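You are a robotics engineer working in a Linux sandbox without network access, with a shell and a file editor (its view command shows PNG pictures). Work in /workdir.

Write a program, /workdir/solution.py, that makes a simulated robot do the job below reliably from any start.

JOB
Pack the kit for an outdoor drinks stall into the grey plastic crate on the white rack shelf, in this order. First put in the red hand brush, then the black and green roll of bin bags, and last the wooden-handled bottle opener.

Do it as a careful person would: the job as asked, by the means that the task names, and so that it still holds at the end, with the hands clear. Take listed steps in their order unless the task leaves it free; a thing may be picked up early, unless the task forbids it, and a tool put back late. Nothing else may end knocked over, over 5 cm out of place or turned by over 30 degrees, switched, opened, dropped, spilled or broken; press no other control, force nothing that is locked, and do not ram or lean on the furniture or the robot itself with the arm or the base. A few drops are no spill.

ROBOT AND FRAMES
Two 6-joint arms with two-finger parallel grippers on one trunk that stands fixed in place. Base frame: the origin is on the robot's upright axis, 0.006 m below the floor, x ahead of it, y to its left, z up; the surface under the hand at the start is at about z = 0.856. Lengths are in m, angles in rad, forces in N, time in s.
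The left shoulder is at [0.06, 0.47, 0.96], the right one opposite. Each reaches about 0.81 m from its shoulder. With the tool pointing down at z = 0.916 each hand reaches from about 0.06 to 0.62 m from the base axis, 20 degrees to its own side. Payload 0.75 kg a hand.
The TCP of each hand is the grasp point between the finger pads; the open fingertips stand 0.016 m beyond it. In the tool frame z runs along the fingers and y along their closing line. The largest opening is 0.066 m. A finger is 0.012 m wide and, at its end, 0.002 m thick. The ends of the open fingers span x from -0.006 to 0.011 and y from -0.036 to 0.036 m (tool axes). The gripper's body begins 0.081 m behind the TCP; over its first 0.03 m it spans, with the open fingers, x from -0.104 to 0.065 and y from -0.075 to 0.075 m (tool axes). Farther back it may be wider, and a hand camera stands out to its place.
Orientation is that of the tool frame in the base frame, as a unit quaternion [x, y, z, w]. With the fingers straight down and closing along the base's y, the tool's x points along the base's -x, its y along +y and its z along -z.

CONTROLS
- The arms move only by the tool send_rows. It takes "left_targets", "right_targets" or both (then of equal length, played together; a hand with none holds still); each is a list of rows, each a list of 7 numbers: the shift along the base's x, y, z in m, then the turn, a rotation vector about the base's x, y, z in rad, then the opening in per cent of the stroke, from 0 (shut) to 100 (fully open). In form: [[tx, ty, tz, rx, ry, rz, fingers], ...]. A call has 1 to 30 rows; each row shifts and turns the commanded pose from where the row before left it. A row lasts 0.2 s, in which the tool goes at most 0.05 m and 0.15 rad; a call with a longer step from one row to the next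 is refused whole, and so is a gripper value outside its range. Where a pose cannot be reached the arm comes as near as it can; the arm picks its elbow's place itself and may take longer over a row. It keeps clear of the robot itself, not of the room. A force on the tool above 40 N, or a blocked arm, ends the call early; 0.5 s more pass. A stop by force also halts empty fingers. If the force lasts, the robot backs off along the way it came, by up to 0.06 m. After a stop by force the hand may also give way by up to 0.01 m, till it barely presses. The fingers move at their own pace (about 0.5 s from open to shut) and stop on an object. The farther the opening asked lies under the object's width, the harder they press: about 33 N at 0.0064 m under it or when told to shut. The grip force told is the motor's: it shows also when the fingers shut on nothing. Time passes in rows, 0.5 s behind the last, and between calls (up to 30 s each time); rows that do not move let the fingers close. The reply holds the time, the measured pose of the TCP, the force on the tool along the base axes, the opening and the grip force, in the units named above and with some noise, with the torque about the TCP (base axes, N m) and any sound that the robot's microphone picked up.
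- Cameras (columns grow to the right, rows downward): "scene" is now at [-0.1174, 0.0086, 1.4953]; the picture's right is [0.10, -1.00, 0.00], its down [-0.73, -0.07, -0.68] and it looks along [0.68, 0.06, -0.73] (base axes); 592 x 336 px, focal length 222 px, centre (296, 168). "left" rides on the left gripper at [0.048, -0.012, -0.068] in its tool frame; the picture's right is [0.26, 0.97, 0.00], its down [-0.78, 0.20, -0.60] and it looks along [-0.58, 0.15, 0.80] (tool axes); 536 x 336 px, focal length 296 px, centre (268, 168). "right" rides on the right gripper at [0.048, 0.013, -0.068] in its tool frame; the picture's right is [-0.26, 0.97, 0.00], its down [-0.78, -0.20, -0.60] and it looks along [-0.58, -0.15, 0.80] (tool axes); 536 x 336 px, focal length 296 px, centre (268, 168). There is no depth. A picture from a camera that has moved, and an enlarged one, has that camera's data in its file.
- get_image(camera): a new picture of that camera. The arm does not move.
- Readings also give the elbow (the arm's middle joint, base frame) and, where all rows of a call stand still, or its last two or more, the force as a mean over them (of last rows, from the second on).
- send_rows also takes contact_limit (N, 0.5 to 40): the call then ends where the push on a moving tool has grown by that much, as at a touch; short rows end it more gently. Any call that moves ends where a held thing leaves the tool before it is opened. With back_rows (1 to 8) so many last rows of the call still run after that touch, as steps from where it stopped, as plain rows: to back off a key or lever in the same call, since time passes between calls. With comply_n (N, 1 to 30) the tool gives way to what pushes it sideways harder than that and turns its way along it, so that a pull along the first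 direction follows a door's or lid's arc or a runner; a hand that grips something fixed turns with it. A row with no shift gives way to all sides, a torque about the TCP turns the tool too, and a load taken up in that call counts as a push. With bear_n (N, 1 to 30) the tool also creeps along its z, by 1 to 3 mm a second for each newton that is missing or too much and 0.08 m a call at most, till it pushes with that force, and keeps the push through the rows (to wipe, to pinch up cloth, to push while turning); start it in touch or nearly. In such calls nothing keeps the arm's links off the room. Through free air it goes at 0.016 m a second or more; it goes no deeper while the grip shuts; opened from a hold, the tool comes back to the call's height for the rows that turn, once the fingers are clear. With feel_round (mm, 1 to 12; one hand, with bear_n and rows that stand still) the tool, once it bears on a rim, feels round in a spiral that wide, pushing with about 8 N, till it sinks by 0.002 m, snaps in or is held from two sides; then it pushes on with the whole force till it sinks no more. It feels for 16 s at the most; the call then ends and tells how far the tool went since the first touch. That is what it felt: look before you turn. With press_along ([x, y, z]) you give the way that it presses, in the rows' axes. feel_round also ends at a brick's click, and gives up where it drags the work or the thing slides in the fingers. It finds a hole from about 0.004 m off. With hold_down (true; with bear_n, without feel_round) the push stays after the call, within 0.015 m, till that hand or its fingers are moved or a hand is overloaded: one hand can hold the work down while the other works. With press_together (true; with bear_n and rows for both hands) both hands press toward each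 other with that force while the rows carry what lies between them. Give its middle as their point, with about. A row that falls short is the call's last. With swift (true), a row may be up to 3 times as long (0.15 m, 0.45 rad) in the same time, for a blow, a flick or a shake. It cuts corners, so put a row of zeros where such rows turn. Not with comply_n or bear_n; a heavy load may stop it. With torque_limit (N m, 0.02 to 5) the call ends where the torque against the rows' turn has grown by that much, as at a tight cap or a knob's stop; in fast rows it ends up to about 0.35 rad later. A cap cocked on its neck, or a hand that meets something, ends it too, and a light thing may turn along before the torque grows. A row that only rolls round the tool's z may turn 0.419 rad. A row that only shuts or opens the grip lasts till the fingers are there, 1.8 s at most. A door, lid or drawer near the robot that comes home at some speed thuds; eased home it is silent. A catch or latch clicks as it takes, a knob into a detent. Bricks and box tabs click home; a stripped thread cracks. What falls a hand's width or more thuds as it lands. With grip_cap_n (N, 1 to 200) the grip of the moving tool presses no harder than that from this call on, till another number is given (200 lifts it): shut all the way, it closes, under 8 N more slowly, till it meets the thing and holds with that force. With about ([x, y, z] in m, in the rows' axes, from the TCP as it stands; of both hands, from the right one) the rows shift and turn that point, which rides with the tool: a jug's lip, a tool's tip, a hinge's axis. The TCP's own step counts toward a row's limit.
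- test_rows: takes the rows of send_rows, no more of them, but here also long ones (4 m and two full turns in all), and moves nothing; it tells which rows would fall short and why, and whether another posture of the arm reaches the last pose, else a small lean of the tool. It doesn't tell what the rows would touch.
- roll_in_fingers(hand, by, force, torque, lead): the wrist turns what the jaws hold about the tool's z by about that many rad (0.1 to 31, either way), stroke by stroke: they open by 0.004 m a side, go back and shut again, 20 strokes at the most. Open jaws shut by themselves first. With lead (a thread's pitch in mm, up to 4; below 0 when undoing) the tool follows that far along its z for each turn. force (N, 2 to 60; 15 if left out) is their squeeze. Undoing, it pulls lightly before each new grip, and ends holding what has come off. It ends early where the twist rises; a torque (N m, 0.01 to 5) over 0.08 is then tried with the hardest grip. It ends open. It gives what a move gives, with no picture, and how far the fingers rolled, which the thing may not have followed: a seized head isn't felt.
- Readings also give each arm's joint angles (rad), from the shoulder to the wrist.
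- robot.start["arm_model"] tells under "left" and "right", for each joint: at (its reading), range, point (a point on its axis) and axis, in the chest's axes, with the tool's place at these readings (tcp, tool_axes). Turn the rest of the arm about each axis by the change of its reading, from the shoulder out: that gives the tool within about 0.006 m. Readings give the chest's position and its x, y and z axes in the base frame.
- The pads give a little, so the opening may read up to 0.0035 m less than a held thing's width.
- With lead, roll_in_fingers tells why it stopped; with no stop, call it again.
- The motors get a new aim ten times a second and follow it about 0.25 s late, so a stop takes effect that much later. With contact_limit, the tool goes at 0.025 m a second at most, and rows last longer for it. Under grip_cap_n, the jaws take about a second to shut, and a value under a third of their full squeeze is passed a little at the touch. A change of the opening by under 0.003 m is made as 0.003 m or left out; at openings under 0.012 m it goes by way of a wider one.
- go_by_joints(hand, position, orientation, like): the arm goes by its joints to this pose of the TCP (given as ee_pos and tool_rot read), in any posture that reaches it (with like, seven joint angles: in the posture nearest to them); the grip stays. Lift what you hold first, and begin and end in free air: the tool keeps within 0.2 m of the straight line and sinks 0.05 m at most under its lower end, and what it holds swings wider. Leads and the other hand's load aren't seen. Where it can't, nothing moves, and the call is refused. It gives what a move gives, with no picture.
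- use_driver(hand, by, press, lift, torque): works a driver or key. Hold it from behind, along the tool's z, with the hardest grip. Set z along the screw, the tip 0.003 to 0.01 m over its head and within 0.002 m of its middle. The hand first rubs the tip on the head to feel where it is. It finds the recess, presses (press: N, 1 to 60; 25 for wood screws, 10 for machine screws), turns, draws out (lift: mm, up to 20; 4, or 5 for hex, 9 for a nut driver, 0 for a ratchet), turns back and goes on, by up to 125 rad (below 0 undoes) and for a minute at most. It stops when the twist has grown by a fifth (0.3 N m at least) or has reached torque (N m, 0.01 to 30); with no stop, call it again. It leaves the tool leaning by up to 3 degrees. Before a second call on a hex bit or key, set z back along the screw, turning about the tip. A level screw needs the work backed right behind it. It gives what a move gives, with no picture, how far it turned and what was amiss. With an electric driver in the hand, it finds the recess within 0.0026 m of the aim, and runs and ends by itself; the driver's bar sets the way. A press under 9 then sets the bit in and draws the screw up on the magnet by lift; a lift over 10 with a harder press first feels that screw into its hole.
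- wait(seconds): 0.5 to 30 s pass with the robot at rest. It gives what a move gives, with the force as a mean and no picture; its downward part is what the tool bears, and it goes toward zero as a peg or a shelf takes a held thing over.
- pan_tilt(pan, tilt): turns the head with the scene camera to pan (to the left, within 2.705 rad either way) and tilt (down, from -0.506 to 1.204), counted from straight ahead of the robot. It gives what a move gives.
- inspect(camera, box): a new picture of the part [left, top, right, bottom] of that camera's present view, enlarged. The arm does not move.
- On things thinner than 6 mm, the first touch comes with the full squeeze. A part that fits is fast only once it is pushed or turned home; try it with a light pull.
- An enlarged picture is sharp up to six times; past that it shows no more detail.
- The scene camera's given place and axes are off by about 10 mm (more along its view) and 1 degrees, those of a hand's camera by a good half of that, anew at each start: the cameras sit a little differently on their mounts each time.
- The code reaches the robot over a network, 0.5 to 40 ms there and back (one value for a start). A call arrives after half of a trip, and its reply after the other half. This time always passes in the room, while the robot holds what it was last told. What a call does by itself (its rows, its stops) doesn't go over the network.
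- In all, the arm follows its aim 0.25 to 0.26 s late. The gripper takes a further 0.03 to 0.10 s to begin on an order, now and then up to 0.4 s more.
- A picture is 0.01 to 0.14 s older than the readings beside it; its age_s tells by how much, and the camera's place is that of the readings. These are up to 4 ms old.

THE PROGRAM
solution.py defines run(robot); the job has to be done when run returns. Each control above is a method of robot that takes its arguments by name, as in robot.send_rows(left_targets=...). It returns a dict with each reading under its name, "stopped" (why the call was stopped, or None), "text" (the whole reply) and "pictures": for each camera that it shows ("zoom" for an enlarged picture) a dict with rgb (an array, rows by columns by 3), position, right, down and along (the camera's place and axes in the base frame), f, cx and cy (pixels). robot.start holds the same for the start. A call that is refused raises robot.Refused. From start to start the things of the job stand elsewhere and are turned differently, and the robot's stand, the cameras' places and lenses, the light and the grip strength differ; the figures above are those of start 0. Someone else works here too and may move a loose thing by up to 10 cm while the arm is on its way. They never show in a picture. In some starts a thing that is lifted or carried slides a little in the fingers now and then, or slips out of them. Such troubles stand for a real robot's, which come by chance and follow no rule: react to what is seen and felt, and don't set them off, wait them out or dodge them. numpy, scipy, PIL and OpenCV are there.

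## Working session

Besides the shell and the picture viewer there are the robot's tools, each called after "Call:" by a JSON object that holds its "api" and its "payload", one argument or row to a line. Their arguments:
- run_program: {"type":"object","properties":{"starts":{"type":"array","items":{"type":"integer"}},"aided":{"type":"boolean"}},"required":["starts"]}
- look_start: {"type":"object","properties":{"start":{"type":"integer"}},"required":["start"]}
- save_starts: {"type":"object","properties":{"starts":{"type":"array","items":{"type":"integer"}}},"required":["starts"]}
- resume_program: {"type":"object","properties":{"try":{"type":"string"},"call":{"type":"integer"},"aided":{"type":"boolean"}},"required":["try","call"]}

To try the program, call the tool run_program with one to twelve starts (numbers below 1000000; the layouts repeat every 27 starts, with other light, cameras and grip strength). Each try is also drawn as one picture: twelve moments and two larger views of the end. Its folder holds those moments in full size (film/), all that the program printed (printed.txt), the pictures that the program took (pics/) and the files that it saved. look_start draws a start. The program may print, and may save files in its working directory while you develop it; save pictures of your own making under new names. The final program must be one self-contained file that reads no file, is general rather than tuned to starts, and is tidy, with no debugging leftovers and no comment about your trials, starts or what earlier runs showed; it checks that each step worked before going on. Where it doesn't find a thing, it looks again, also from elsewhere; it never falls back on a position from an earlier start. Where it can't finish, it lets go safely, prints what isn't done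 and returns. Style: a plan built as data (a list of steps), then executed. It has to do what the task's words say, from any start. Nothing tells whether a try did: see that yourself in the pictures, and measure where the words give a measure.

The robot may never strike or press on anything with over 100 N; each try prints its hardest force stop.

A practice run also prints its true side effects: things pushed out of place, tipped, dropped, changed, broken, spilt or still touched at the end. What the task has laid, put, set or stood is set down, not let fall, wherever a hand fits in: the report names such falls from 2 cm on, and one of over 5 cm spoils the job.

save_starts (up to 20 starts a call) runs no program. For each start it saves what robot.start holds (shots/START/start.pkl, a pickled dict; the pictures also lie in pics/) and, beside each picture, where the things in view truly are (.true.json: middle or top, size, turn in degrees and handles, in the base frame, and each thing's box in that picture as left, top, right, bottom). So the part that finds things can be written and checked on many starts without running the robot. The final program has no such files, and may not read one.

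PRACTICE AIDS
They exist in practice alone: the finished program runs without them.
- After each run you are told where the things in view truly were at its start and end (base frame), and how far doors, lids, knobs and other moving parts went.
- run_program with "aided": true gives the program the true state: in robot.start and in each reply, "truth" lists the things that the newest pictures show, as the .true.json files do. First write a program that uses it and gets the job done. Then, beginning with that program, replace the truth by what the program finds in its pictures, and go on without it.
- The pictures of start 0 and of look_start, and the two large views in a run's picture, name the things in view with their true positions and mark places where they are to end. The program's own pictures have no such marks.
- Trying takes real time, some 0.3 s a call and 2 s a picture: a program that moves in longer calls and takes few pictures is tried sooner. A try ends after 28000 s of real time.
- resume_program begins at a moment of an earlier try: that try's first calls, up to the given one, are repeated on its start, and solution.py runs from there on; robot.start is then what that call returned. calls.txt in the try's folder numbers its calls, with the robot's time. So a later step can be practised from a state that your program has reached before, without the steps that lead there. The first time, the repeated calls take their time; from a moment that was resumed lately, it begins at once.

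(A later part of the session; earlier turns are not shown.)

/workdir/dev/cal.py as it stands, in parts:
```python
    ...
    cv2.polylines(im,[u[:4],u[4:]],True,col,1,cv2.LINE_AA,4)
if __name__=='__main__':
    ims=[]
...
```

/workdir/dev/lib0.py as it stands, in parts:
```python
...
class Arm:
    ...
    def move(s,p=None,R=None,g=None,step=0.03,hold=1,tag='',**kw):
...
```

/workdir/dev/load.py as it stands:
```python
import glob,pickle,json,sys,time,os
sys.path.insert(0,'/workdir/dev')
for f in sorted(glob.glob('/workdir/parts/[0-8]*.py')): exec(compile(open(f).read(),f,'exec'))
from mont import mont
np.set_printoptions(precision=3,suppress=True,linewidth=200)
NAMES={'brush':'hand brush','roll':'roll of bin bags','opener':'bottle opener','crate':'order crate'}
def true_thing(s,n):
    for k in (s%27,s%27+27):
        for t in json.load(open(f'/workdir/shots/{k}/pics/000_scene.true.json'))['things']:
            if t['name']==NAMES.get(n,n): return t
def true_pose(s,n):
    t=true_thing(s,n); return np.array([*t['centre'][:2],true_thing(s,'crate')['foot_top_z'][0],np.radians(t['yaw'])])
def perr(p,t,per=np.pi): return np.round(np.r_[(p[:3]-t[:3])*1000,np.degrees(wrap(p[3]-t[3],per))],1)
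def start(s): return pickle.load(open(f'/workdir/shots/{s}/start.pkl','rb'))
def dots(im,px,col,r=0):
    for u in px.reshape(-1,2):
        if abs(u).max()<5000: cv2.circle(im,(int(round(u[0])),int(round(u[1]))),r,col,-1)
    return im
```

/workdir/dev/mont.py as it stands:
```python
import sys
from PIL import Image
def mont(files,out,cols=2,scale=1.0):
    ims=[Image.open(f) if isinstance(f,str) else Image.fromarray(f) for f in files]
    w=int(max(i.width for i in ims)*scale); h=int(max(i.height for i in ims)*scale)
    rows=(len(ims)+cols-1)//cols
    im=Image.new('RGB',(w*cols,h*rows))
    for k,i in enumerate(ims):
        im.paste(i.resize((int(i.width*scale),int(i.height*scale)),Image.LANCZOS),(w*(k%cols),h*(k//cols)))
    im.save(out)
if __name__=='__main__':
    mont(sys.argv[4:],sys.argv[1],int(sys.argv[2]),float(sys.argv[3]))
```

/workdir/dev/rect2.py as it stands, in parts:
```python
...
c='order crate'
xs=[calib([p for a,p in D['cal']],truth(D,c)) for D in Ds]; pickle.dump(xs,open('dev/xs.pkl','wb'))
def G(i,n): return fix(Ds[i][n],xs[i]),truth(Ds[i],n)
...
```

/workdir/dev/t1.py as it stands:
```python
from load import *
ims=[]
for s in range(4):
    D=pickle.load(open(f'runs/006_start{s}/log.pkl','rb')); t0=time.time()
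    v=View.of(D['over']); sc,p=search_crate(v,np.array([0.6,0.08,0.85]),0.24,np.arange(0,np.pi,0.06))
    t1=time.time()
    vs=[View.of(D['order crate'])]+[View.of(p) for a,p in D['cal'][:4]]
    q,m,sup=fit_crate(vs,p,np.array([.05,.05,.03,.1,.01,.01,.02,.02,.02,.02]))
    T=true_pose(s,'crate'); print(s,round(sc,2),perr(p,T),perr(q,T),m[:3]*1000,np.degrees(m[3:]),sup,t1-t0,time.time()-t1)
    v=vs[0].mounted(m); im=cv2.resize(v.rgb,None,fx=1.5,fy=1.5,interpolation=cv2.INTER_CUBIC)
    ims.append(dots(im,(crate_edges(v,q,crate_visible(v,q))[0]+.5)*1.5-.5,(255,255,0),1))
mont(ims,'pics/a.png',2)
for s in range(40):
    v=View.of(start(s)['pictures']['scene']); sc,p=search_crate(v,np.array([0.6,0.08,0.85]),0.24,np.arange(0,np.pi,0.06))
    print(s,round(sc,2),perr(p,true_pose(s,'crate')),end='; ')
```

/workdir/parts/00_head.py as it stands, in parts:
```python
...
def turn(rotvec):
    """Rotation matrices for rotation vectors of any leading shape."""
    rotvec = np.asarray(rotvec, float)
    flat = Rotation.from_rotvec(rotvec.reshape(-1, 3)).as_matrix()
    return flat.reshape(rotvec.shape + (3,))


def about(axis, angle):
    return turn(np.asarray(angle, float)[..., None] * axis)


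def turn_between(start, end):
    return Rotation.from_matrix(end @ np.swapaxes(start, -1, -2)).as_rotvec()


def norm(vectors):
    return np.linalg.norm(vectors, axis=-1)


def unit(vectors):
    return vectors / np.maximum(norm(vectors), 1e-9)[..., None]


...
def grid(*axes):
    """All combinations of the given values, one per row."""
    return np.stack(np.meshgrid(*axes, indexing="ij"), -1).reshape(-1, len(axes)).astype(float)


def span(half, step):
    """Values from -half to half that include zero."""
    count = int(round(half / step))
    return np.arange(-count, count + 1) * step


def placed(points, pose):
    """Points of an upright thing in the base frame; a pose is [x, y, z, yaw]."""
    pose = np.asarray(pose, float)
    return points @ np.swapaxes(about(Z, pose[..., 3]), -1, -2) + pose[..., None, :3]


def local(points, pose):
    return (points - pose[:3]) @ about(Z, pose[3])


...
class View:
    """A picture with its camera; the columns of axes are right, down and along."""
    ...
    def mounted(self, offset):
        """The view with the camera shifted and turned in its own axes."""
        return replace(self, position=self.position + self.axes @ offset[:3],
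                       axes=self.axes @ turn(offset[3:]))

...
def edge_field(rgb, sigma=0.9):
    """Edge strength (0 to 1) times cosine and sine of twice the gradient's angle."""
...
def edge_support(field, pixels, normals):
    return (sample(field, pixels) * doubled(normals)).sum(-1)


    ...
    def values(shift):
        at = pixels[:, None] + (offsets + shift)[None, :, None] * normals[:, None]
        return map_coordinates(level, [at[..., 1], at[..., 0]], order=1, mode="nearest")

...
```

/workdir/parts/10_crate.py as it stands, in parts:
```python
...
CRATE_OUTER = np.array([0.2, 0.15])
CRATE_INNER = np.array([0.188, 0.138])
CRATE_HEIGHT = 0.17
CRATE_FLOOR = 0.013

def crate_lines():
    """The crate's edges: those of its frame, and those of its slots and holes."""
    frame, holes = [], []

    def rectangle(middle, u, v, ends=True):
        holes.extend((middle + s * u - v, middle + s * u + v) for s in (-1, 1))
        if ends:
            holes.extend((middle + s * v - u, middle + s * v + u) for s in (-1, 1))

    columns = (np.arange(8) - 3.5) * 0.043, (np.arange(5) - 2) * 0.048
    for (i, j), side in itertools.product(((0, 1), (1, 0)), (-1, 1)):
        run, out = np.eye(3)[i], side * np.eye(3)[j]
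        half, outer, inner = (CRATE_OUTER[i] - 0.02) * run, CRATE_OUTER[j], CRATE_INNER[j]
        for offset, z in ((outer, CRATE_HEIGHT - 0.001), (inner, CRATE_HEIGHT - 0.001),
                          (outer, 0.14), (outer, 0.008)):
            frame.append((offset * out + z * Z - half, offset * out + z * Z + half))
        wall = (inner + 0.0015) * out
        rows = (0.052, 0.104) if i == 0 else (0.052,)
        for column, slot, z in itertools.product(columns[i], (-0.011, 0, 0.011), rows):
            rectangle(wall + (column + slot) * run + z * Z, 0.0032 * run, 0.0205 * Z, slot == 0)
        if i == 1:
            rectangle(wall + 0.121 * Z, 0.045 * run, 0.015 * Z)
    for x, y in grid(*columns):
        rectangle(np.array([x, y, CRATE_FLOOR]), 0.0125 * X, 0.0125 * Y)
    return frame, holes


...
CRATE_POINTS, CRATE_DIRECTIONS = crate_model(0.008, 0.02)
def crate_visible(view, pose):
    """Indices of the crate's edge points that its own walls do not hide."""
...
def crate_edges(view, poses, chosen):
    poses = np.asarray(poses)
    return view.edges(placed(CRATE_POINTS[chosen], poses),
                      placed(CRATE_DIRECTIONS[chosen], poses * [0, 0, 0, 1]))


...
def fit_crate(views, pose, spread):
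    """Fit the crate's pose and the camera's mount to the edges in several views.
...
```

View /workdir/pics/a.png

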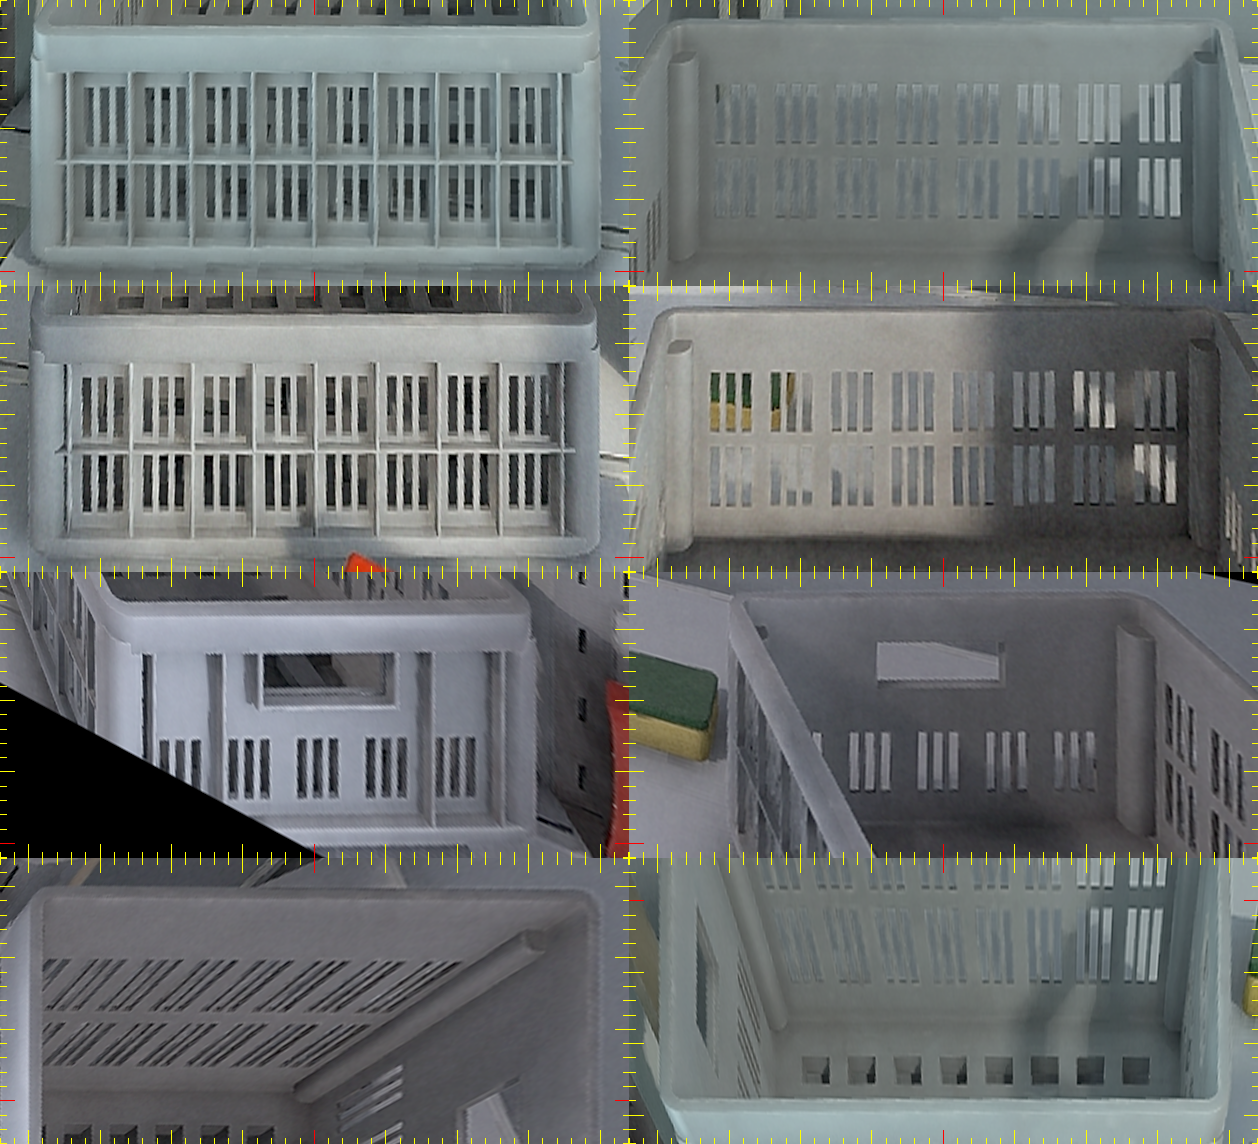

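```bash
cd /workdir; python3 - <<'E'
s=open('parts/10_crate.py').read()
s=s.replace("* 0.043,","* 0.0425,").replace("(0.052, 0.104) if i == 0 else (0.052,)","(0.056, 0.108) if i == 0 else (0.056,)").replace("0.0032 * run, 0.0205 * Z","0.0033 * run, 0.0205 * Z")
s=s.replace("wall + 0.121 * Z","wall + 0.124 * Z").replace("(outer, 0.14), (outer, 0.008)","(outer, 0.146), (outer, 0.012)").replace("(inner + 0.0015)","(inner + 0.002)")
s=s.replace("((outer, CRATE_HEIGHT - 0.001),","((outer - 0.001, CRATE_HEIGHT - 0.001),")
open('parts/10_crate.py','w').write(s)
E
sed -i '/^for s in range(40)/,$d' dev/t1.py; python3 dev/t1.py
cat > dev/t2.py <<'E'
from load import *
xs=pickle.load(open('dev/xs.pkl','rb'))
P=CRATE_POINTS; Dn=CRATE_DIRECTIONS
for s in range(4):
    D=pickle.load(open(f'runs/006_start{s}/log.pkl','rb'))
    vs=[View.of(D['order crate']).mounted(xs[s])]+[View.of(p).mounted(xs[s]) for a,p in D['cal'][:4]]
    T=true_pose(s,'crate')
    q,m,sup=fit_crate(vs,T,np.array([.05,.05,.03,.1,.01,.01,.02,.02,.02,.02])); print(perr(q,T),m[:3]*1000,np.degrees(m[3:]),sup)
    q,m,sup=fit_crate(vs[:1],T,np.array([.05,.05,.03,.1]+[1e-5]*6)); print(' fixed',perr(q,T),sup)
    v=vs[0]; vis=crate_visible(v,q); F=edge_field(v.rgb)
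    out=[]
    for name,sel in (('floor',abs(P[:,2]-CRATE_FLOOR)<1e-4),('bot',abs(P[:,2]-.012)<1e-4),('band',abs(P[:,2]-.146)<1e-4),('rim',P[:,2]>.16),('ends',(abs(Dn[:,2])<.1)&(P[:,2]>.02)&(P[:,2]<.143))):
        i=[k for k in vis if sel[k]]; dz=span(.008,.0005)
        sc=[edge_support(F,*crate_edges(v,q+[0,0,d,0],i)).mean() for d in dz]; out.append(f'{name} {dz[np.argmax(sc)]*1000:.1f} {max(sc):.2f}')
    print('   ',out)
E
python3 dev/t2.py
```

```text
0 0.66 [-12.   -8.   -6.   -0.7] [-2.5  1.   1.6 -0.5] [  0.503 -10.798  -1.108] [ 0.124 -0.627  0.013] [0.633 0.625 0.647 0.659 0.683] 4.298439264297485 0.48174428939819336
1 0.62 [-9. 10.  3. -0.] [-1.5 -1.  -1.5 -0.7] [4.342 1.609 8.315] [0.24  0.465 0.298] [0.66  0.602 0.61  0.659 0.723] 4.164015054702759 0.5223610401153564
2 0.65 [-6.  -3.   0.  -0.3] [-3.7  0.7  3.  -0.3] [ -3.699 -10.289   1.328] [-0.382 -0.004 -0.192] [0.632 0.617 0.643 0.633 0.666] 4.117152214050293 0.4744095802307129
3 0.66 [25.  -2.   6.  -0.7] [-1.2 -3.3  2.2 -0.1] [  2.541   2.073 -17.041] [-1.089  0.08  -0.969] [0.679 0.602 0.696 0.733 0.832] 4.194992780685425 0.5137829780578613
[-2.4  1.   1.5 -0.5] [ 0.563 -3.268 -0.055] [-0.25  -0.04  -0.014] [0.636 0.629 0.649 0.665 0.685]
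 fixed [-2.2  0.9  1.9 -0.5] [0.639]
    ['floor 1.5 0.61', 'bot 3.5 0.76', 'band 0.0 0.75', 'rim 7.5 0.49', 'ends -0.5 0.70']
[ 2.8 -0.4 -4.9 -0.5] [ 1.286 -0.672  1.591] [-0.057 -0.104 -0.035] [0.652 0.643 0.611 0.634 0.726]
 fixed [-3.6 -1.   1.9 -0.6] [0.672]
    ['floor -2.5 0.92', 'bot 4.5 0.69', 'band 1.0 0.79', 'rim 0.0 0.59', 'ends -0.5 0.54']
[-3.7  0.7  3.  -0.3] [ 0.01  -3.265 -0.224] [-0.243 -0.051 -0.023] [0.633 0.615 0.643 0.631 0.667]
 fixed [-3.7 -0.1  3.5 -0.3] [0.631]
    ['floor 0.0 0.57', 'bot 1.5 0.73', 'band 1.5 0.24', 'rim 1.0 0.51', 'ends -1.0 0.71']
[-1.3 -3.3  2.2 -0.1] [ 0.104 -2.936  0.092] [-0.204  0.059 -0.022] [0.678 0.592 0.691 0.721 0.838]
 fixed [-2.  -2.4  3.1 -0.1] [0.689]
    ['floor -4.5 0.88', 'bot 3.0 0.94', 'band 0.0 0.82', 'rim 1.0 0.66', 'ends -0.5 0.71']
```

```bash
cd /workdir; sed -i 's/\* 0.0425,/* 0.0427,/; s/(outer, 0.012)/(outer, 0.014)/; s/CRATE_FLOOR = 0.013/CRATE_FLOOR = 0.012/' parts/10_crate.py
cat > parts/20_things.py <<'E'


# ---------------------------------------------------------------- the things

@dataclass(frozen=True, eq=False)
class Kind:
    """A thing in one way of lying; x runs along it and z up from what it rests on."""
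    name: str
    size: tuple
    grip_spots: tuple
    grip_height: float
    grip_width: float
    max_pitch: float
    pick_lean: float
    drop_lean: float


BRUSH = Kind("hand brush", (0.284, 0.036, 0.078), (0.035, 0.015, 0.055), 0.053, 0.034, 0.7, 0.0, 0.0)
ROLL = Kind("roll of bin bags", (0.19, 0.05, 0.053), (0.0, -0.025, 0.025), 0.027, 0.05, 0.7, 0.45, 0.45)
OPENER = Kind("bottle opener", (0.14, 0.044, 0.014), (-0.02,), 0.017, 0.021, 0.53, 0.0, 0.3)


@dataclass
class Thing:
    kind: Kind
    pose: np.ndarray
    scale: float = 1.0
E
cat > parts/40_arm.py <<'E'


# ---------------------------------------------------------------- the arms' reach and shape

SHOULDER = {"left": np.array([0.06, 0.47, 0.96]), "right": np.array([0.06, -0.47, 0.96])}
PARK = {"left": np.array([0.22, 0.39, 1.15]), "right": np.array([0.22, -0.48, 1.15])}
DOWN = np.diag([-1.0, 1.0, -1.0])
UPPER_ARM, FOREARM, WRIST_TO_TCP = 0.306, 0.3, 0.2
MAX_STRETCH, MAX_BEND, MAX_ROLL = 0.59, 2.13, 2.9
STROKE, TIP = 0.066, 0.016


def posture(hand, position, rotation):
    """Elbow and wrist, the arm's stretch, and the bend and roll of the wrist joints."""
    wrist = position - WRIST_TO_TCP * rotation[..., 2]
    line = wrist - SHOULDER[hand]
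    stretch, hinge = norm(line), unit(np.cross(Z, line))
    cosine = np.clip((UPPER_ARM ** 2 + stretch ** 2 - FOREARM ** 2) / (2 * UPPER_ARM * stretch), -1, 1)
    elbow = SHOULDER[hand] + UPPER_ARM * (cosine[..., None] * unit(line) + np.sqrt(
        1 - cosine ** 2)[..., None] * np.cross(unit(line), hinge))
    forearm = unit(wrist - elbow)
    bend = np.arccos(np.clip((forearm * rotation[..., 2]).sum(-1), -1, 1))
    axis = np.cross(forearm, rotation[..., 2])
    roll = np.arctan2((axis * rotation[..., 0]).sum(-1), (axis * rotation[..., 1]).sum(-1))
    return elbow, wrist, stretch, bend, roll


def within_reach(hand, position, rotation, max_roll=MAX_ROLL):
    _, _, stretch, bend, roll = posture(hand, position, rotation)
    return ((stretch <= MAX_STRETCH) & (stretch > 0.2) & (bend <= MAX_BEND) & (bend > 0.25)
            & (np.abs(roll) <= max_roll))


def eased(hand, positions, rotations):
    """The rotations, leaned away from the shoulder just as far as the arm needs."""
    axis = unit(np.cross(rotations[..., 2], positions - SHOULDER[hand]))
    low, high = np.zeros(positions.shape[:-1]), np.full(positions.shape[:-1], 1.28)
    for lean in range(8):
        middle = (low + high) / 2 if lean else low
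        _, _, stretch, bend, _ = posture(hand, positions, turn(axis * middle[..., None]) @ rotations)
        fine = (stretch <= MAX_STRETCH) & (bend <= MAX_BEND)
        low, high = np.where(fine, low, middle), np.where(fine, middle, high)
    return turn(axis * high[..., None]) @ rotations


def chain(start, end, count):
    return np.linspace(start, end, count)


def hand_spheres(width):
    """The gripper at an opening, as rows of x, y, z and radius in the tool frame."""
    parts = [chain([0, 0, -0.11, 0.032], [0, 0, -0.21, 0.036], 5),
             chain([-0.04, 0, -0.12, 0.02], [-0.085, 0, -0.108, 0.032], 3),
             [[0.05, 0, -0.073, 0.021]]]
    for side in (-1, 1):
        inner = side * width / 2
        parts.append(chain([side * 0.014, -0.064, -0.086, 0.016], [side * 0.014, 0.064, -0.086, 0.016], 7))
        for x in (-1, 1):
            parts.append(chain([x * 0.004, inner + side * 0.001, 0.013, 0.003],
                               [x * 0.018, inner + side * 0.014, -0.052, 0.014], 5))
    return np.concatenate(parts)


def thing_spheres(kind):
    length, width, height = kind.size
    radius = min(width, height) / 2
    ys = sorted({radius - width / 2, width / 2 - radius})
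    zs = [radius] if height < 2.5 * radius else [radius, height - radius]
    points = grid(chain(radius * 0.8 - length / 2, length / 2 - radius * 0.8, int(length / 0.022)), ys, zs)
    return np.column_stack([points, np.full(len(points), radius)])


def moved(spheres, positions, rotations):
    """Centres of spheres that ride on frames at the given poses."""
    return positions[..., None, :] + spheres[:, :3] @ np.swapaxes(rotations, -1, -2)


def arm_spheres(hand, positions, rotations, spheres):
    """Centres and radii of the tool's spheres and of the forearm."""
    elbow, wrist = posture(hand, positions, rotations)[:2]
    share = chain(0.1, 1.0, 5)[:, None]
    forearm = wrist[..., None, :] + share * (elbow - wrist)[..., None, :]
    return (np.concatenate([moved(spheres, positions, rotations), forearm], -2),
            np.concatenate([spheres[:, 3], np.full(len(share), 0.05)]))


def box_distance(x, y, half, rounding=0.0):
    dx, dy = np.abs(x) - half[0] + rounding, np.abs(y) - half[1] + rounding
    return joined(dx, dy) - rounding


def joined(a, b):
    """Signed distance to a solid from the distances along two square directions."""
    return np.hypot(np.maximum(a, 0), np.maximum(b, 0)) + np.minimum(np.maximum(a, b), 0)


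def thing_distance(points, thing):
    x, y, z = np.moveaxis(local(points, thing.pose), -1, 0)
    length, width, height = thing.kind.size
    rounding = 0.3 * min(width, height)
    return joined(box_distance(x, y, (length / 2, width / 2)) + rounding, z - height + rounding) - rounding


class Room:
    """What is known of the shelf and of everything on it."""

    def __init__(self, crate):
        self.crate = crate
        self.things = {}
        self.pillars = []
        self.edge = None

    @property
    def shelf(self):
        return self.crate[2]

    def in_crate(self, point):
        return bool((np.abs(local(point[:3], self.crate)[:2]) < CRATE_INNER).all())

    def behind_edge(self, points):
        return points[..., :2] @ self.edge[:2] - self.edge[2]

    def gap(self, centres, radii, ignore=None):
        """The least distance of each set of spheres from the crate and the things."""
        x, y, z = np.moveaxis(local(centres, self.crate), -1, 0)
        ring = np.maximum(box_distance(x, y, CRATE_OUTER, 0.015), -box_distance(x, y, CRATE_INNER, 0.05))
        distance = joined(ring, z - CRATE_HEIGHT)
        for name, thing in self.things.items():
            if name != ignore:
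                distance = np.minimum(distance, thing_distance(centres, thing))
        for middle, radius, height in self.pillars:
            distance = np.minimum(distance, joined(norm(centres[..., :2] - middle) - radius, z - height))
        return (distance - radii).min(-1)
E
cat > parts/50_plan.py <<'E'


# ---------------------------------------------------------------- choosing grips, spots and ways

HOVER = 0.045
RELAY_COST = 2.5


def tightness(gap):
    """The cost of passing something this closely."""
    return np.exp(np.minimum((0.02 - gap) / 0.006, 12))


def grips_for(kind):
    """Rows of: place along the thing, pitch about the closing line, half turn of the hand."""
    return grid(kind.grip_spots, span(kind.max_pitch, 0.175), (0, np.pi))


def tool_poses(kind, poses, grips, leans):
    """The tool's position and rotation for each row of thing pose, grip and side lean."""
    frame = about(Z, poses[:, 3])
    rotation = frame @ about(X, leans) @ about(Y, grips[:, 1]) @ about(Z, grips[:, 2]) @ DOWN
    return poses[:, :3] + frame[..., 0] * grips[:, :1] + kind.grip_height * Z, rotation


def lift_direction(rotation):
    """The most upward direction in the plane between the fingers."""
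    return unit(Z - rotation[..., 2:, 1] * rotation[..., 1])


@dataclass
class Options:
    """Ways for one hand to hold a thing at rest, one per row."""
    pose: np.ndarray
    spot: np.ndarray
    grip: np.ndarray
    lean: np.ndarray
    position: np.ndarray
    rotation: np.ndarray
    cost: np.ndarray

    def __getitem__(self, rows):
        return Options(*(column[rows] for column in vars(self).values()))

    def __len__(self):
        return len(self.cost)

    def plus(self, cost):
        return replace(self, cost=self.cost + cost)

    def best_per(self, key):
        order = np.argsort(self.cost)
        order = order[np.isfinite(self.cost[order])]
        return self[order[np.sort(np.unique(key[order], return_index=True)[1])]]

    def least(self, key, count):
        table = np.full(count, np.inf)
        np.minimum.at(table, key, self.cost)
        return table


def opening(kind, picking):
    return min(STROKE, kind.grip_width + (0.034 if picking else 0.014))


def options_at(room, hand, kind, poses, picking):
    """All reachable ways to pick a thing up from, or set it down at, the given poses."""
    grips, leans = grips_for(kind), span(kind.pick_lean if picking else kind.drop_lean, 0.15)
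    spot, grip, lean = grid(range(len(poses)), range(len(grips)), leans).T
    spot, grip = spot.astype(int), grip.astype(int)
    position, rotation = tool_poses(kind, poses[spot], grips[grip], lean)
    body = thing_spheres(kind)
    cost = 0.5 * (grips[grip, 1] / kind.max_pitch) ** 2 + (lean / (0.3 if picking else 0.45)) ** 2
    cost += 8 * np.abs(grips[grip, 0] - kind.grip_spots[0])
    if not picking:
        cost += tightness(room.gap(placed(body[:, :3], poses), body[:, 3], kind.name) + 0.003)[spot]
    found = Options(poses[spot], spot, grip, lean, position, rotation, cost)
    found = found[within_reach(hand, position, rotation, MAX_ROLL - 0.2)]
    spheres = hand_spheres(opening(kind, picking))
    centres, radii = arm_spheres(hand, found.position, found.rotation, spheres)
    under = (centres[..., 2] - radii)[:, radii > 0.015].min(-1) - found.pose[:, 2]
    found = found.plus(tightness(room.gap(centres, radii, kind.name)) + tightness(under))
    return found[found.cost < 60]


def with_way_in(room, hand, kind, found):
    """The options with the cost of lowering the thing past the crate's rim added."""
    spheres, body = hand_spheres(opening(kind, False)), thing_spheres(kind)
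    held = (placed(body[:, :3], found.pose) - found.position[:, None]) @ found.rotation
    gap = np.full(len(found), np.inf)
    for rise in (0.0, 0.05, 0.1, 0.15):
        position = found.position + HOVER * lift_direction(found.rotation) + rise * Z
        rotation = eased(hand, position, found.rotation)
        load = position[:, None] + held @ np.swapaxes(rotation, -1, -2)
        gap = np.minimum(gap, room.gap(*arm_spheres(hand, position, rotation, spheres), kind.name))
        gap = np.minimum(gap, room.gap(load, body[:, 3], kind.name))
    tilt = np.arccos(np.clip((rotation[..., 2] * found.rotation[..., 2]).sum(-1), -1, 1))
    return found.plus(tightness(gap) + (tilt / 0.7) ** 2)


def crate_spots(room, kind):
    """Poses on the crate's floor at which the thing fits between the walls."""
    spots = grid(span(0.16, 0.02), span(0.105, 0.015), [CRATE_FLOOR], np.radians(np.arange(0, 360, 15)))
    cosine, sine = np.abs(np.cos(spots[:, 3])), np.abs(np.sin(spots[:, 3]))
    length, width, _ = kind.size
    extent = np.column_stack([length * cosine + width * sine, length * sine + width * cosine]) / 2
    spots = spots[(np.abs(spots[:, :2]) + extent < CRATE_INNER - 0.016).all(1)]
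    return np.column_stack([placed(spots[:, :3], room.crate), spots[:, 3] + room.crate[3]])


def relay_spots(room, kind):
    """Free poses on the shelf between the two arms."""
    spots = grid(np.arange(0.2, 0.52, 0.02), span(0.12, 0.03), [room.shelf], np.radians(np.arange(0, 360, 22.5)))
    body = thing_spheres(kind)
    centres = placed(body[:, :3], spots)
    outside = (np.abs(local(spots[:, :3], room.crate)[:, :2]) > CRATE_OUTER).any(1)
    return spots[outside & (room.gap(centres, body[:, 3], kind.name) > 0.012)
                 & (room.behind_edge(spots) > 0.03) & (room.behind_edge(centres).min(1) > 0)]


class Planner:
    """Chooses where each thing goes and which hand takes it there."""

    def __init__(self, room):
        self.room = room
        self.cache = {}

    def drops(self, hand, kind):
        """Ways to set a thing down in the crate, beside what lies there already."""
        room = self.room
        key = (hand, kind, tuple(room.crate))
        if key not in self.cache:
            empty = Room(room.crate)
            empty.pillars = room.pillars
            spots = crate_spots(empty, kind)
            spots = spots[norm(spots[:, :2] - SHOULDER[hand][:2]) < 0.75]
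            spots = np.random.default_rng(0).permutation(spots)[:900]
            found = options_at(empty, hand, kind, spots, False)
            self.cache[key] = with_way_in(empty, hand, kind, found[found.cost < 25])
        found = self.cache[key]
        packed = [t for name, t in room.things.items() if name != kind.name and room.in_crate(t.pose)]
        return found.plus(self.crowding(self.swept(kind, found), packed))

    @staticmethod
    def swept(kind, found):
        spheres, body = hand_spheres(opening(kind, False)), thing_spheres(kind)
        centres = [moved(spheres, found.position, found.rotation), placed(body[:, :3], found.pose)]
        return np.concatenate(centres, 1), np.concatenate([spheres[:, 3], body[:, 3]])

    @staticmethod
    def crowding(swept, things):
        centres, radii = swept
        return sum(tightness((thing_distance(centres, thing) - radii).min(-1) + 0.003) for thing in things)

    def picks(self, hand, thing):
        return options_at(self.room, hand, thing.kind, thing.pose[None], True)

    def pick_costs(self, hand, thing):
        found = self.picks(hand, thing)
        return found.least(found.grip, len(grips_for(thing.kind)))

    def outlook(self, thing):
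        """The best way to each spot in the crate, by either hand, with or without a relay."""
        parts = []
        for hand in SHOULDER:
            found = self.drops(hand, thing.kind)
            found = found.plus(np.minimum(self.pick_costs(hand, thing), RELAY_COST)[found.grip])
            parts.append(found.best_per(found.spot)[:350])
        found = Options(*(np.concatenate(pair) for pair in zip(*(vars(part).values() for part in parts))))
        return thing.kind, found, self.swept(thing.kind, found)

    def cost_of_rest(self, outlooks, packed):
        """The least cost of packing the remaining things around the given ones."""
        if not outlooks:
            return 0.0
        kind, found, swept = outlooks[0]
        cost = found.cost + self.crowding(swept, packed)
        totals, open_rows = [100.0], np.isfinite(cost)
        while open_rows.any() and len(totals) <= (5 if outlooks[1:] else 1):
            row = np.where(open_rows, cost, np.inf).argmin()
            totals.append(cost[row] + self.cost_of_rest(outlooks[1:], packed + [Thing(kind, found.pose[row])]))
            open_rows &= norm(found.pose[:, :2] - found.pose[row, :2]) > 0.025
        return min(totals)

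    def moves(self, thing, later):
        """Ranked moves (cost, hand, pick, drop) that bring a thing into or nearer the crate."""
        outlooks = [self.outlook(other) for other in later]
        count = len(grips_for(thing.kind))
        drops = {}
        for hand in SHOULDER:
            found = self.drops(hand, thing.kind)
            rest = np.full(found.spot.max(initial=0) + 1, np.inf)
            likely = found.plus(np.minimum(self.pick_costs(hand, thing), RELAY_COST)[found.grip])
            likely = likely.best_per(found.spot)[:70 if later[1:] else 300]
            for spot, pose in zip(likely.spot, likely.pose):
                rest[spot] = self.cost_of_rest(outlooks, [Thing(thing.kind, pose)])
            drops[hand] = found.plus(rest[found.spot])
        spots = relay_spots(self.room, thing.kind)
        moves = []
        for hand, other in itertools.permutations(SHOULDER):
            picks = self.picks(hand, thing)
            if not len(picks):
                continue
            goals = [drops[hand]]
            if len(drops[other]):
                onward = options_at(self.room, other, thing.kind, spots, True)
                onward = onward.plus(drops[other].least(drops[other].grip, count)[onward.grip])
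                relay = options_at(self.room, hand, thing.kind, spots, False)
                goals.append(relay.plus(onward.least(onward.spot, len(spots))[relay.spot] + RELAY_COST - 1
                                        + tightness(self.room.behind_edge(relay.pose) / 2.2)))
            for goal in goals:
                pair = goal.cost[:, None] + picks.cost + ((goal.lean[:, None] - picks.lean) / 0.5) ** 2
                pair[goal.grip[:, None] != picks.grip] = np.inf
                for row in np.argsort(pair.min(1))[:12]:
                    if np.isfinite(pair[row].min()):
                        moves.append((pair[row].min(), hand, picks[pair[row].argmin()], goal[row]))
        return sorted(moves, key=lambda move: move[0])


def leg(start, end, laps=0):
    """Poses from one to the next; laps adds whole turns about the vertical."""
    (p0, r0), (p1, r1) = start, end
    change = r1 @ r0.T
    yaw = np.arctan2(change[1, 0] - change[0, 1], change[0, 0] + change[1, 1])
    yaw -= laps * np.copysign(2 * np.pi, yaw)
    tilt = turn_between(r0, about(Z, -yaw) @ r1)
    count = int(max(norm(p1 - p0) / 0.015, (abs(yaw) + norm(tilt)) / 0.08)) + 1
    share = np.arange(1, count + 1) / count
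    return p0 + share[:, None] * (p1 - p0), about(Z, share * yaw) @ turn(share[:, None] * tilt) @ r0


def route(room, hand, start, end, spheres, ignore=None):
    """The cost and the poses of the best way up, across and down between two poses."""
    (p0, r0), (p1, r1) = start, end
    lowest = max(p0[2], p1[2])
    heights = [lowest] + [z for z in room.shelf + np.arange(0.12, 0.37, 0.03) if z > lowest + 0.01]
    corner = np.array([p0[0], p1[1], 0]) if p0[0] < p1[0] else np.array([p1[0], p0[1], 0])
    inward = [unit((SHOULDER[hand] - p) * [1, 1, 0]) for p in (p0, p1)]
    best = (np.inf, None)
    for height, laps, back, bulge in itertools.product(heights, (0, 1), (0.0, 0.3, -0.12), (0.0, 0.5)):
        tops = [p + (height - p[2]) * (Z + back * way) for p, way in zip((p0, p1), inward)]
        across, turning = leg((tops[0], r0), (tops[1], r1), laps)
        share = np.arange(1, len(across) + 1)[:, None] / len(across)
        across = across + bulge * np.sin(np.pi * share) * (corner - (p0 + p1) / 2) * [1, 1, 0]
        legs = [leg(start, (tops[0], r0)), (across, turning), leg((tops[1], r1), end)]
        positions, wanted = (np.concatenate(part) for part in zip(*legs))
        rotations = eased(hand, positions, wanted)
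        roll = posture(hand, positions, rotations)[4]
        if not within_reach(hand, positions, rotations, 3.02).all() or np.abs(np.diff(roll)).max() > 1:
            continue
        centres, radii = arm_spheres(hand, positions, rotations, spheres)
        gaps = np.minimum(room.gap(centres, radii, ignore), (centres[..., 2] - radii).min(-1) - room.shelf + 0.005)
        from_ends = np.minimum(norm(positions - p0), norm(positions - p1))
        cost = tightness(gaps).max() + tightness(gaps - 0.04 * np.minimum(from_ends, 0.25)).sum() / 8
        cost += norm(np.diff(positions, axis=0)).sum() + 0.3 * norm(turn_between(wanted, rotations)).max()
        if cost < best[0]:
            best = (cost, (positions, rotations))
    return best


def raised(option, height=HOVER):
    return option.position + height * lift_direction(option.rotation), option.rotation


def loaded_spheres(kind, pose, position, rotation):
    """The gripper's spheres and those of the thing that it holds."""
    body = thing_spheres(kind)
    held = (placed(body[:, :3], pose) - position) @ rotation
    return np.concatenate([hand_spheres(kind.grip_width), np.column_stack([held, body[:, 3]])])
E
cat > dev/t3.py <<'E'
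from load import *
def run(s):
    room=Room(true_pose(s,'crate'))
    for n,k in (('brush',BRUSH),('roll',ROLL),('opener',OPENER)): room.things[k.name]=Thing(k,true_pose(s,n))
    cur=true_thing(s,'right curtain'); ax=np.array(cur['axis'][:2]); ax/=norm(ax); lat=np.array([-ax[1],ax[0]])
    post=np.array(cur['centre'][:2])+0.03*ax-0.133*lat
    room.pillars=[(post,0.06,2)]; room.edge=np.r_[ax,post@ax-0.29]
    pl=Planner(room); out=[]
    order=[BRUSH,ROLL,OPENER]
    for i,k in enumerate(order):
      for it in range(3):
        t0=time.time(); th=room.things[k.name]
        mv=pl.moves(th,[room.things[q.name] for q in order[i+1:]])
        if not mv: out.append(k.name+' NONE'); break
        best=None
        for c,h,p,d in mv[:6]:
            sp=loaded_spheres(k,th.pose,p.position,p.rotation)
            rc,path=route(room,h,raised(p),raised(d),sp,k.name)
            if best is None or c+rc<best[0]: best=(c+rc,c,h,p,d,path,sp)
        _,c,h,p,d,path,sp=best
        if path is None: out.append('NOPATH'); break
        g=room.gap(*arm_spheres(h,*path,sp),k.name).min()
        gd=room.gap(*pl.swept(k,d[None]),k.name).min(); gp=room.gap(*arm_spheres(h,p.position,p.rotation,hand_spheres(opening(k,True))),k.name)
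        inc=room.in_crate(d.pose)
        out.append(f"{k.name.split()[-1][:3]} {h[0]}{'>' if inc else '~'} c{c:.1f} p{np.degrees(grips_for(k)[p.grip,1]):.0f} l{np.degrees(p.lean):.0f}/{np.degrees(d.lean):.0f} g{min(gp,.099)*1000:.0f}/{g*1000:.0f}/{gd*1000:.0f} {time.time()-t0:.0f}s")
        room.things[k.name]=Thing(k,d.pose)
        if inc: break
    print(s,' | '.join(out),flush=True)
    im=np.full((200,200,3),255,np.uint8)
    def poly(pose,h,col): 
        q=placed(np.array([[a*h[0],b*h[1],0] for a,b in((-1,-1),(1,-1),(1,1),(-1,1))]),pose)-room.crate[:3]
        cv2.polylines(im,[np.int32(100-q[:,1::-1]*400)],True,col,1,cv2.LINE_AA)
    poly(room.crate,CRATE_INNER,(0,0,0))
    for k,col in zip(order,((255,0,0),(0,150,0),(150,90,0))): poly(room.things[k.name].pose,np.array(k.size)/2,col)
    cv2.putText(im,str(s),(2,14),0,.5,(0,0,0)); return im
if __name__=='__main__':
    from multiprocessing import Pool
    with Pool(2) as P: ims=P.map(run,[int(a) for a in sys.argv[1:]] or range(27),1)
    mont(ims,'pics/a.png',7)
E
export OMP_NUM_THREADS=1 OPENBLAS_NUM_THREADS=1; timeout 570 python3 dev/t3.py
```

```text
0 bru l> c101.1 p30 l0/0 g33/33/35 3s | bag r~ c111.0 p20 l0/0 g39/41/27 2s | bag r~ c110.9 p20 l0/0 g58/49/27 2s | bag r~ c110.9 p20 l0/0 g58/49/27 2s | ope r~ c44.2 p-20 l0/0 g22/26/61 2s | ope r~ c43.2 p0 l0/0 g41/41/41 2s | ope r~ c43.2 p0 l0/0 g41/41/41 2s
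1 bru l> c101.7 p30 l0/0 g39/31/31 3s | bag r~ c59.8 p0 l0/0 g99/45/45 4s | bag r~ c59.8 p0 l0/0 g45/45/45 4s | bag r~ c59.8 p0 l0/0 g45/45/45 4s | ope r~ c8.1 p0 l0/9 g46/40/39 2s | ope l> c5.9 p-10 l0/9 g31/16/13 1s
2 bru l~ c41.3 p-10 l0/0 g28/35/41 4s | bru r> c39.1 p30 l0/0 g40/25/27 2s | bag r~ c18.2 p-10 l0/0 g88/46/46 3s | bag l> c17.0 p-10 l9/17 g43/21/23 4s | ope r~ c10.4 p-20 l0/0 g40/25/40 2s | ope r~ c10.3 p-20 l0/0 g64/40/40 2s | ope r~ c10.3 p-20 l0/0 g64/40/40 2s
3 bru l> c50.8 p30 l0/0 g87/25/27 3s | bag r~ c31.3 p-10 l0/-9 g85/57/50 3s | bag r~ c31.5 p-10 l-9/-9 g49/57/50 3s | bag r~ c31.5 p-10 l-9/-9 g49/57/50 3s | ope r~ c8.2 p0 l0/0 g39/49/49 2s | ope r~ c8.2 p0 l0/0 g46/74/49 2s | ope r~ c8.2 p0 l0/0 g46/74/49 2s
4 bru l> c86.9 p-40 l0/0 g2/14/30 5s | bag r~ c46.2 p0 l-9/-26 g99/40/22 2s | bag r~ c48.6 p0 l-26/-26 g22/41/22 2s | bag r~ c48.6 p0 l-26/-26 g22/41/22 2s | bottle opener NONE
5 bru l~ c26.2 p-40 l0/0 g20/27/23 6s | bru r> c21.5 p30 l0/0 g24/24/17 3s | bag r~ c11.8 p-10 l0/9 g99/34/28 3s | bag l> c9.2 p-20 l9/9 g25/26/25 3s | ope r~ c4.5 p0 l0/0 g99/41/41 2s | ope r~ c4.6 p0 l0/0 g41/41/41 2s | ope r~ c4.6 p0 l0/0 g41/41/41 2s
6 bru l> c107.9 p-40 l0/0 g10/15/41 4s | bag r~ c57.4 p20 l9/17 g93/31/19 2s | bag r~ c58.2 p20 l17/17 g31/31/19 2s | bag r~ c58.2 p20 l17/17 g31/31/19 2s | ope r~ c12.6 p0 l0/9 g55/44/38 2s | ope l> c11.0 p-10 l0/0 g25/25/5 2s
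7 bru l> c105.4 p-40 l0/0 g14/21/41 4s | bag r~ c54.1 p-20 l-9/-9 g99/47/40 2s | bag r~ c54.2 p-20 l-9/-9 g40/47/40 2s | bag r~ c54.2 p-20 l-9/-9 g40/47/40 2s | ope r~ c9.1 p0 l0/0 g64/46/43 1s | ope r~ c9.1 p0 l0/0 g37/48/43 1s | ope r~ c9.1 p0 l0/0 g37/48/43 1s
8 bru l> c41.2 p-30 l0/0 g57/23/31 5s | bag r~ c28.6 p10 l0/9 g77/30/24 2s | bag r~ c28.9 p20 l9/9 g36/30/24 2s | bag r~ c28.9 p20 l9/9 g36/30/24 2s | ope r> c18.3 p10 l0/9 g13/11/7 1s
10 bru r~ c33.2 p40 l0/0 g14/18/43 4s | bru l> c26.0 p30 l0/0 g32/26/27 2s | bag r> c16.3 p-20 l-9/-17 g99/19/13 2s | ope r> c37.4 p-20 l0/-9 g4/6/4 1s
9 bru l> c101.1 p20 l0/0 g44/33/33 2s | bag r~ c200.6 p0 l0/0 g88/41/38 4s | bag r~ c200.7 p0 l0/0 g38/41/38 4s | bag r~ c200.7 p0 l0/0 g38/41/38 4s | ope r~ c59.8 p0 l0/9 g54/37/33 1s | ope r~ c68.1 p30 l0/0 g8/22/38 1s | ope r~ c60.7 p30 l0/0 g38/39/48 1s
12 bru l> c95.6 p20 l0/0 g19/16/13 2s | bag r~ c65.0 p-10 l0/0 g97/57/57 3s | bag r~ c65.0 p-10 l0/0 g59/57/57 3s | bag r~ c65.0 p-10 l0/0 g59/57/57 3s | ope r~ c13.9 p30 l0/9 g37/27/23 1s | ope l> c8.9 p-10 l0/-9 g23/15/14 1s
13 bru l> c43.5 p-30 l0/0 g68/27/30 5s | bag r~ c12.8 p20 l0/0 g86/41/35 2s | bag l> c11.6 p0 l0/-26 g39/0/14 2s | ope r~ c6.3 p-10 l0/0 g53/44/42 2s | ope l> c5.5 p0 l0/0 g37/19/10 1s
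14 bru l> c54.9 p30 l0/0 g14/22/22 3s | bag r~ c31.8 p-30 l0/0 g99/29/29 2s | bag r~ c31.8 p-30 l0/0 g45/29/29 2s | bag r~ c31.8 p-30 l0/0 g45/29/29 2s | ope r~ c9.1 p0 l0/0 g75/52/52 1s | ope r~ c9.1 p0 l0/0 g56/52/52 1s | ope r~ c9.1 p0 l0/0 g56/52/52 1s
15 hand brush NONE | bag r> c3.9 p-20 l0/0 g62/32/32 2s | ope r~ c35.5 p-30 l0/17 g3/7/19 1s | ope l> c14.4 p-30 l0/0 g7/9/14 1s
16 bru l> c58.9 p-30 l0/0 g28/30/30 4s | bag r> c43.8 p-20 l0/9 g99/2/6 2s | ope r~ c10.2 p10 l0/0 g30/37/40 2s | ope r~ c9.8 p0 l0/0 g61/40/42 2s | ope r~ c9.9 p0 l0/0 g42/42/42 2s
17 bru l> c128.1 p40 l0/0 g1/5/21 7s | bag r~ c30.3 p-20 l0/-9 g99/22/16 2s | bag r~ c30.6 p-10 l-9/-9 g42/22/16 2s | bag r~ c30.6 p-10 l-9/-9 g42/22/16 2s | ope r~ c72.2 p20 l0/-9 g18/18/14 2s | ope r~ c69.9 p0 l0/-9 g34/18/14 1s | ope r~ c69.9 p0 l0/-9 g34/18/14 1s
18 bru l> c31.2 p30 l0/0 g80/14/13 3s | bag r~ c23.8 p0 l0/0 g83/53/40 3s | bag r~ c24.1 p0 l0/0 g39/56/40 3s | bag r~ c24.1 p0 l0/0 g39/56/40 3s | ope l~ c12.6 p-10 l0/0 g28/54/49 1s | ope l~ c12.3 p-10 l0/0 g41/59/49 1s | ope l~ c12.3 p-10 l0/0 g41/59/49 1s
19 bru l> c101.7 p-30 l0/0 g75/31/31 3s | bag r~ c235.3 p-20 l-17/-17 g99/50/32 2s | bag r~ c235.4 p-20 l-17/-17 g38/50/32 2s | bag r~ c235.4 p-20 l-17/-17 g38/50/32 2s | ope r~ c67.6 p0 l0/0 g66/36/32 1s | ope r~ c67.9 p10 l0/0 g28/48/36 1s | ope r~ c67.9 p10 l0/0 g28/48/36 1s
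21 bru l> c74.2 p-30 l0/0 g-1/3/30 4s | bag r~ c21.0 p-20 l0/-9 g99/41/35 2s | bag l> c18.7 p10 l-17/-26 g30/11/9 2s | ope r~ c10.7 p-10 l0/-9 g34/34/40 1s | ope l> c8.4 p0 l0/0 g21/20/9 1s
20 bru l> c101.0 p30 l0/0 g34/37/36 3s | bag r~ c248.9 p0 l0/0 g99/40/40 4s | bag r~ c248.9 p-10 l0/0 g48/48/48 3s | bag r~ c248.9 p-10 l0/0 g48/48/48 4s | ope r~ c131.6 p-10 l0/0 g65/41/32 1s | ope r~ c132.0 p-10 l0/0 g26/41/32 1s | ope r~ c132.0 p-10 l0/0 g26/41/32 1s
24 bru l> c100.8 p-20 l0/0 g29/37/53 7s | bag r> c155.4 p-20 l-9/-17 g94/-9/4 2s | bottle opener NONE
23 bru l> c27.4 p-40 l0/0 g41/29/30 6s | bag r~ c18.1 p20 l9/17 g31/25/32 2s | bag r~ c18.1 p20 l9/9 g31/37/31 2s | bag r~ c18.1 p20 l9/9 g31/37/31 2s | bottle opener NONE
25 bru l> c19.1 p30 l0/0 g46/28/27 4s | bag r~ c17.3 p10 l0/-9 g91/42/31 2s | bag l~ c16.6 p10 l-9/-9 g35/42/31 3s | bag l~ c16.6 p10 l-9/-9 g35/42/31 3s | ope r> c9.1 p-10 l0/9 g60/10/17 1s
26 bru l> c59.1 p-30 l0/0 g71/27/30 4s | bag r~ c12.2 p0 l0/0 g92/55/37 2s | bag r~ c12.2 p0 l0/0 g47/55/37 2s | bag r~ c12.2 p0 l0/0 g47/55/37 2s | ope r~ c3.1 p0 l0/0 g57/43/71 1s | ope l> c1.6 p-10 l0/0 g61/33/27 1smultiprocessing.pool.RemoteTraceback: 
"""
Traceback (most recent call last):
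  File "/workdir/dev/t3.py", line 5, in run
    cur=true_thing(s,'right curtain'); ax=np.array(cur['axis'][:2]); ax/=norm(ax); lat=np.array([-ax[1],ax[0]])
                                                   ~~~^^^^^^^^
TypeError: 'NoneType' object is not subscriptable
"""

The above exception was the direct cause of the following exception:

Traceback (most recent call last):
  File "/workdir/dev/t3.py", line 38, in <module>
    with Pool(2) as P: ims=P.map(run,[int(a) for a in sys.argv[1:]] or range(27),1)
                           ~~~~~^^^^^^^^^^^^^^^^^^^^^^^^^^^^^^^^^^^^^^^^^^^^^^^^^^^
TypeError: 'NoneType' object is not subscriptable
```

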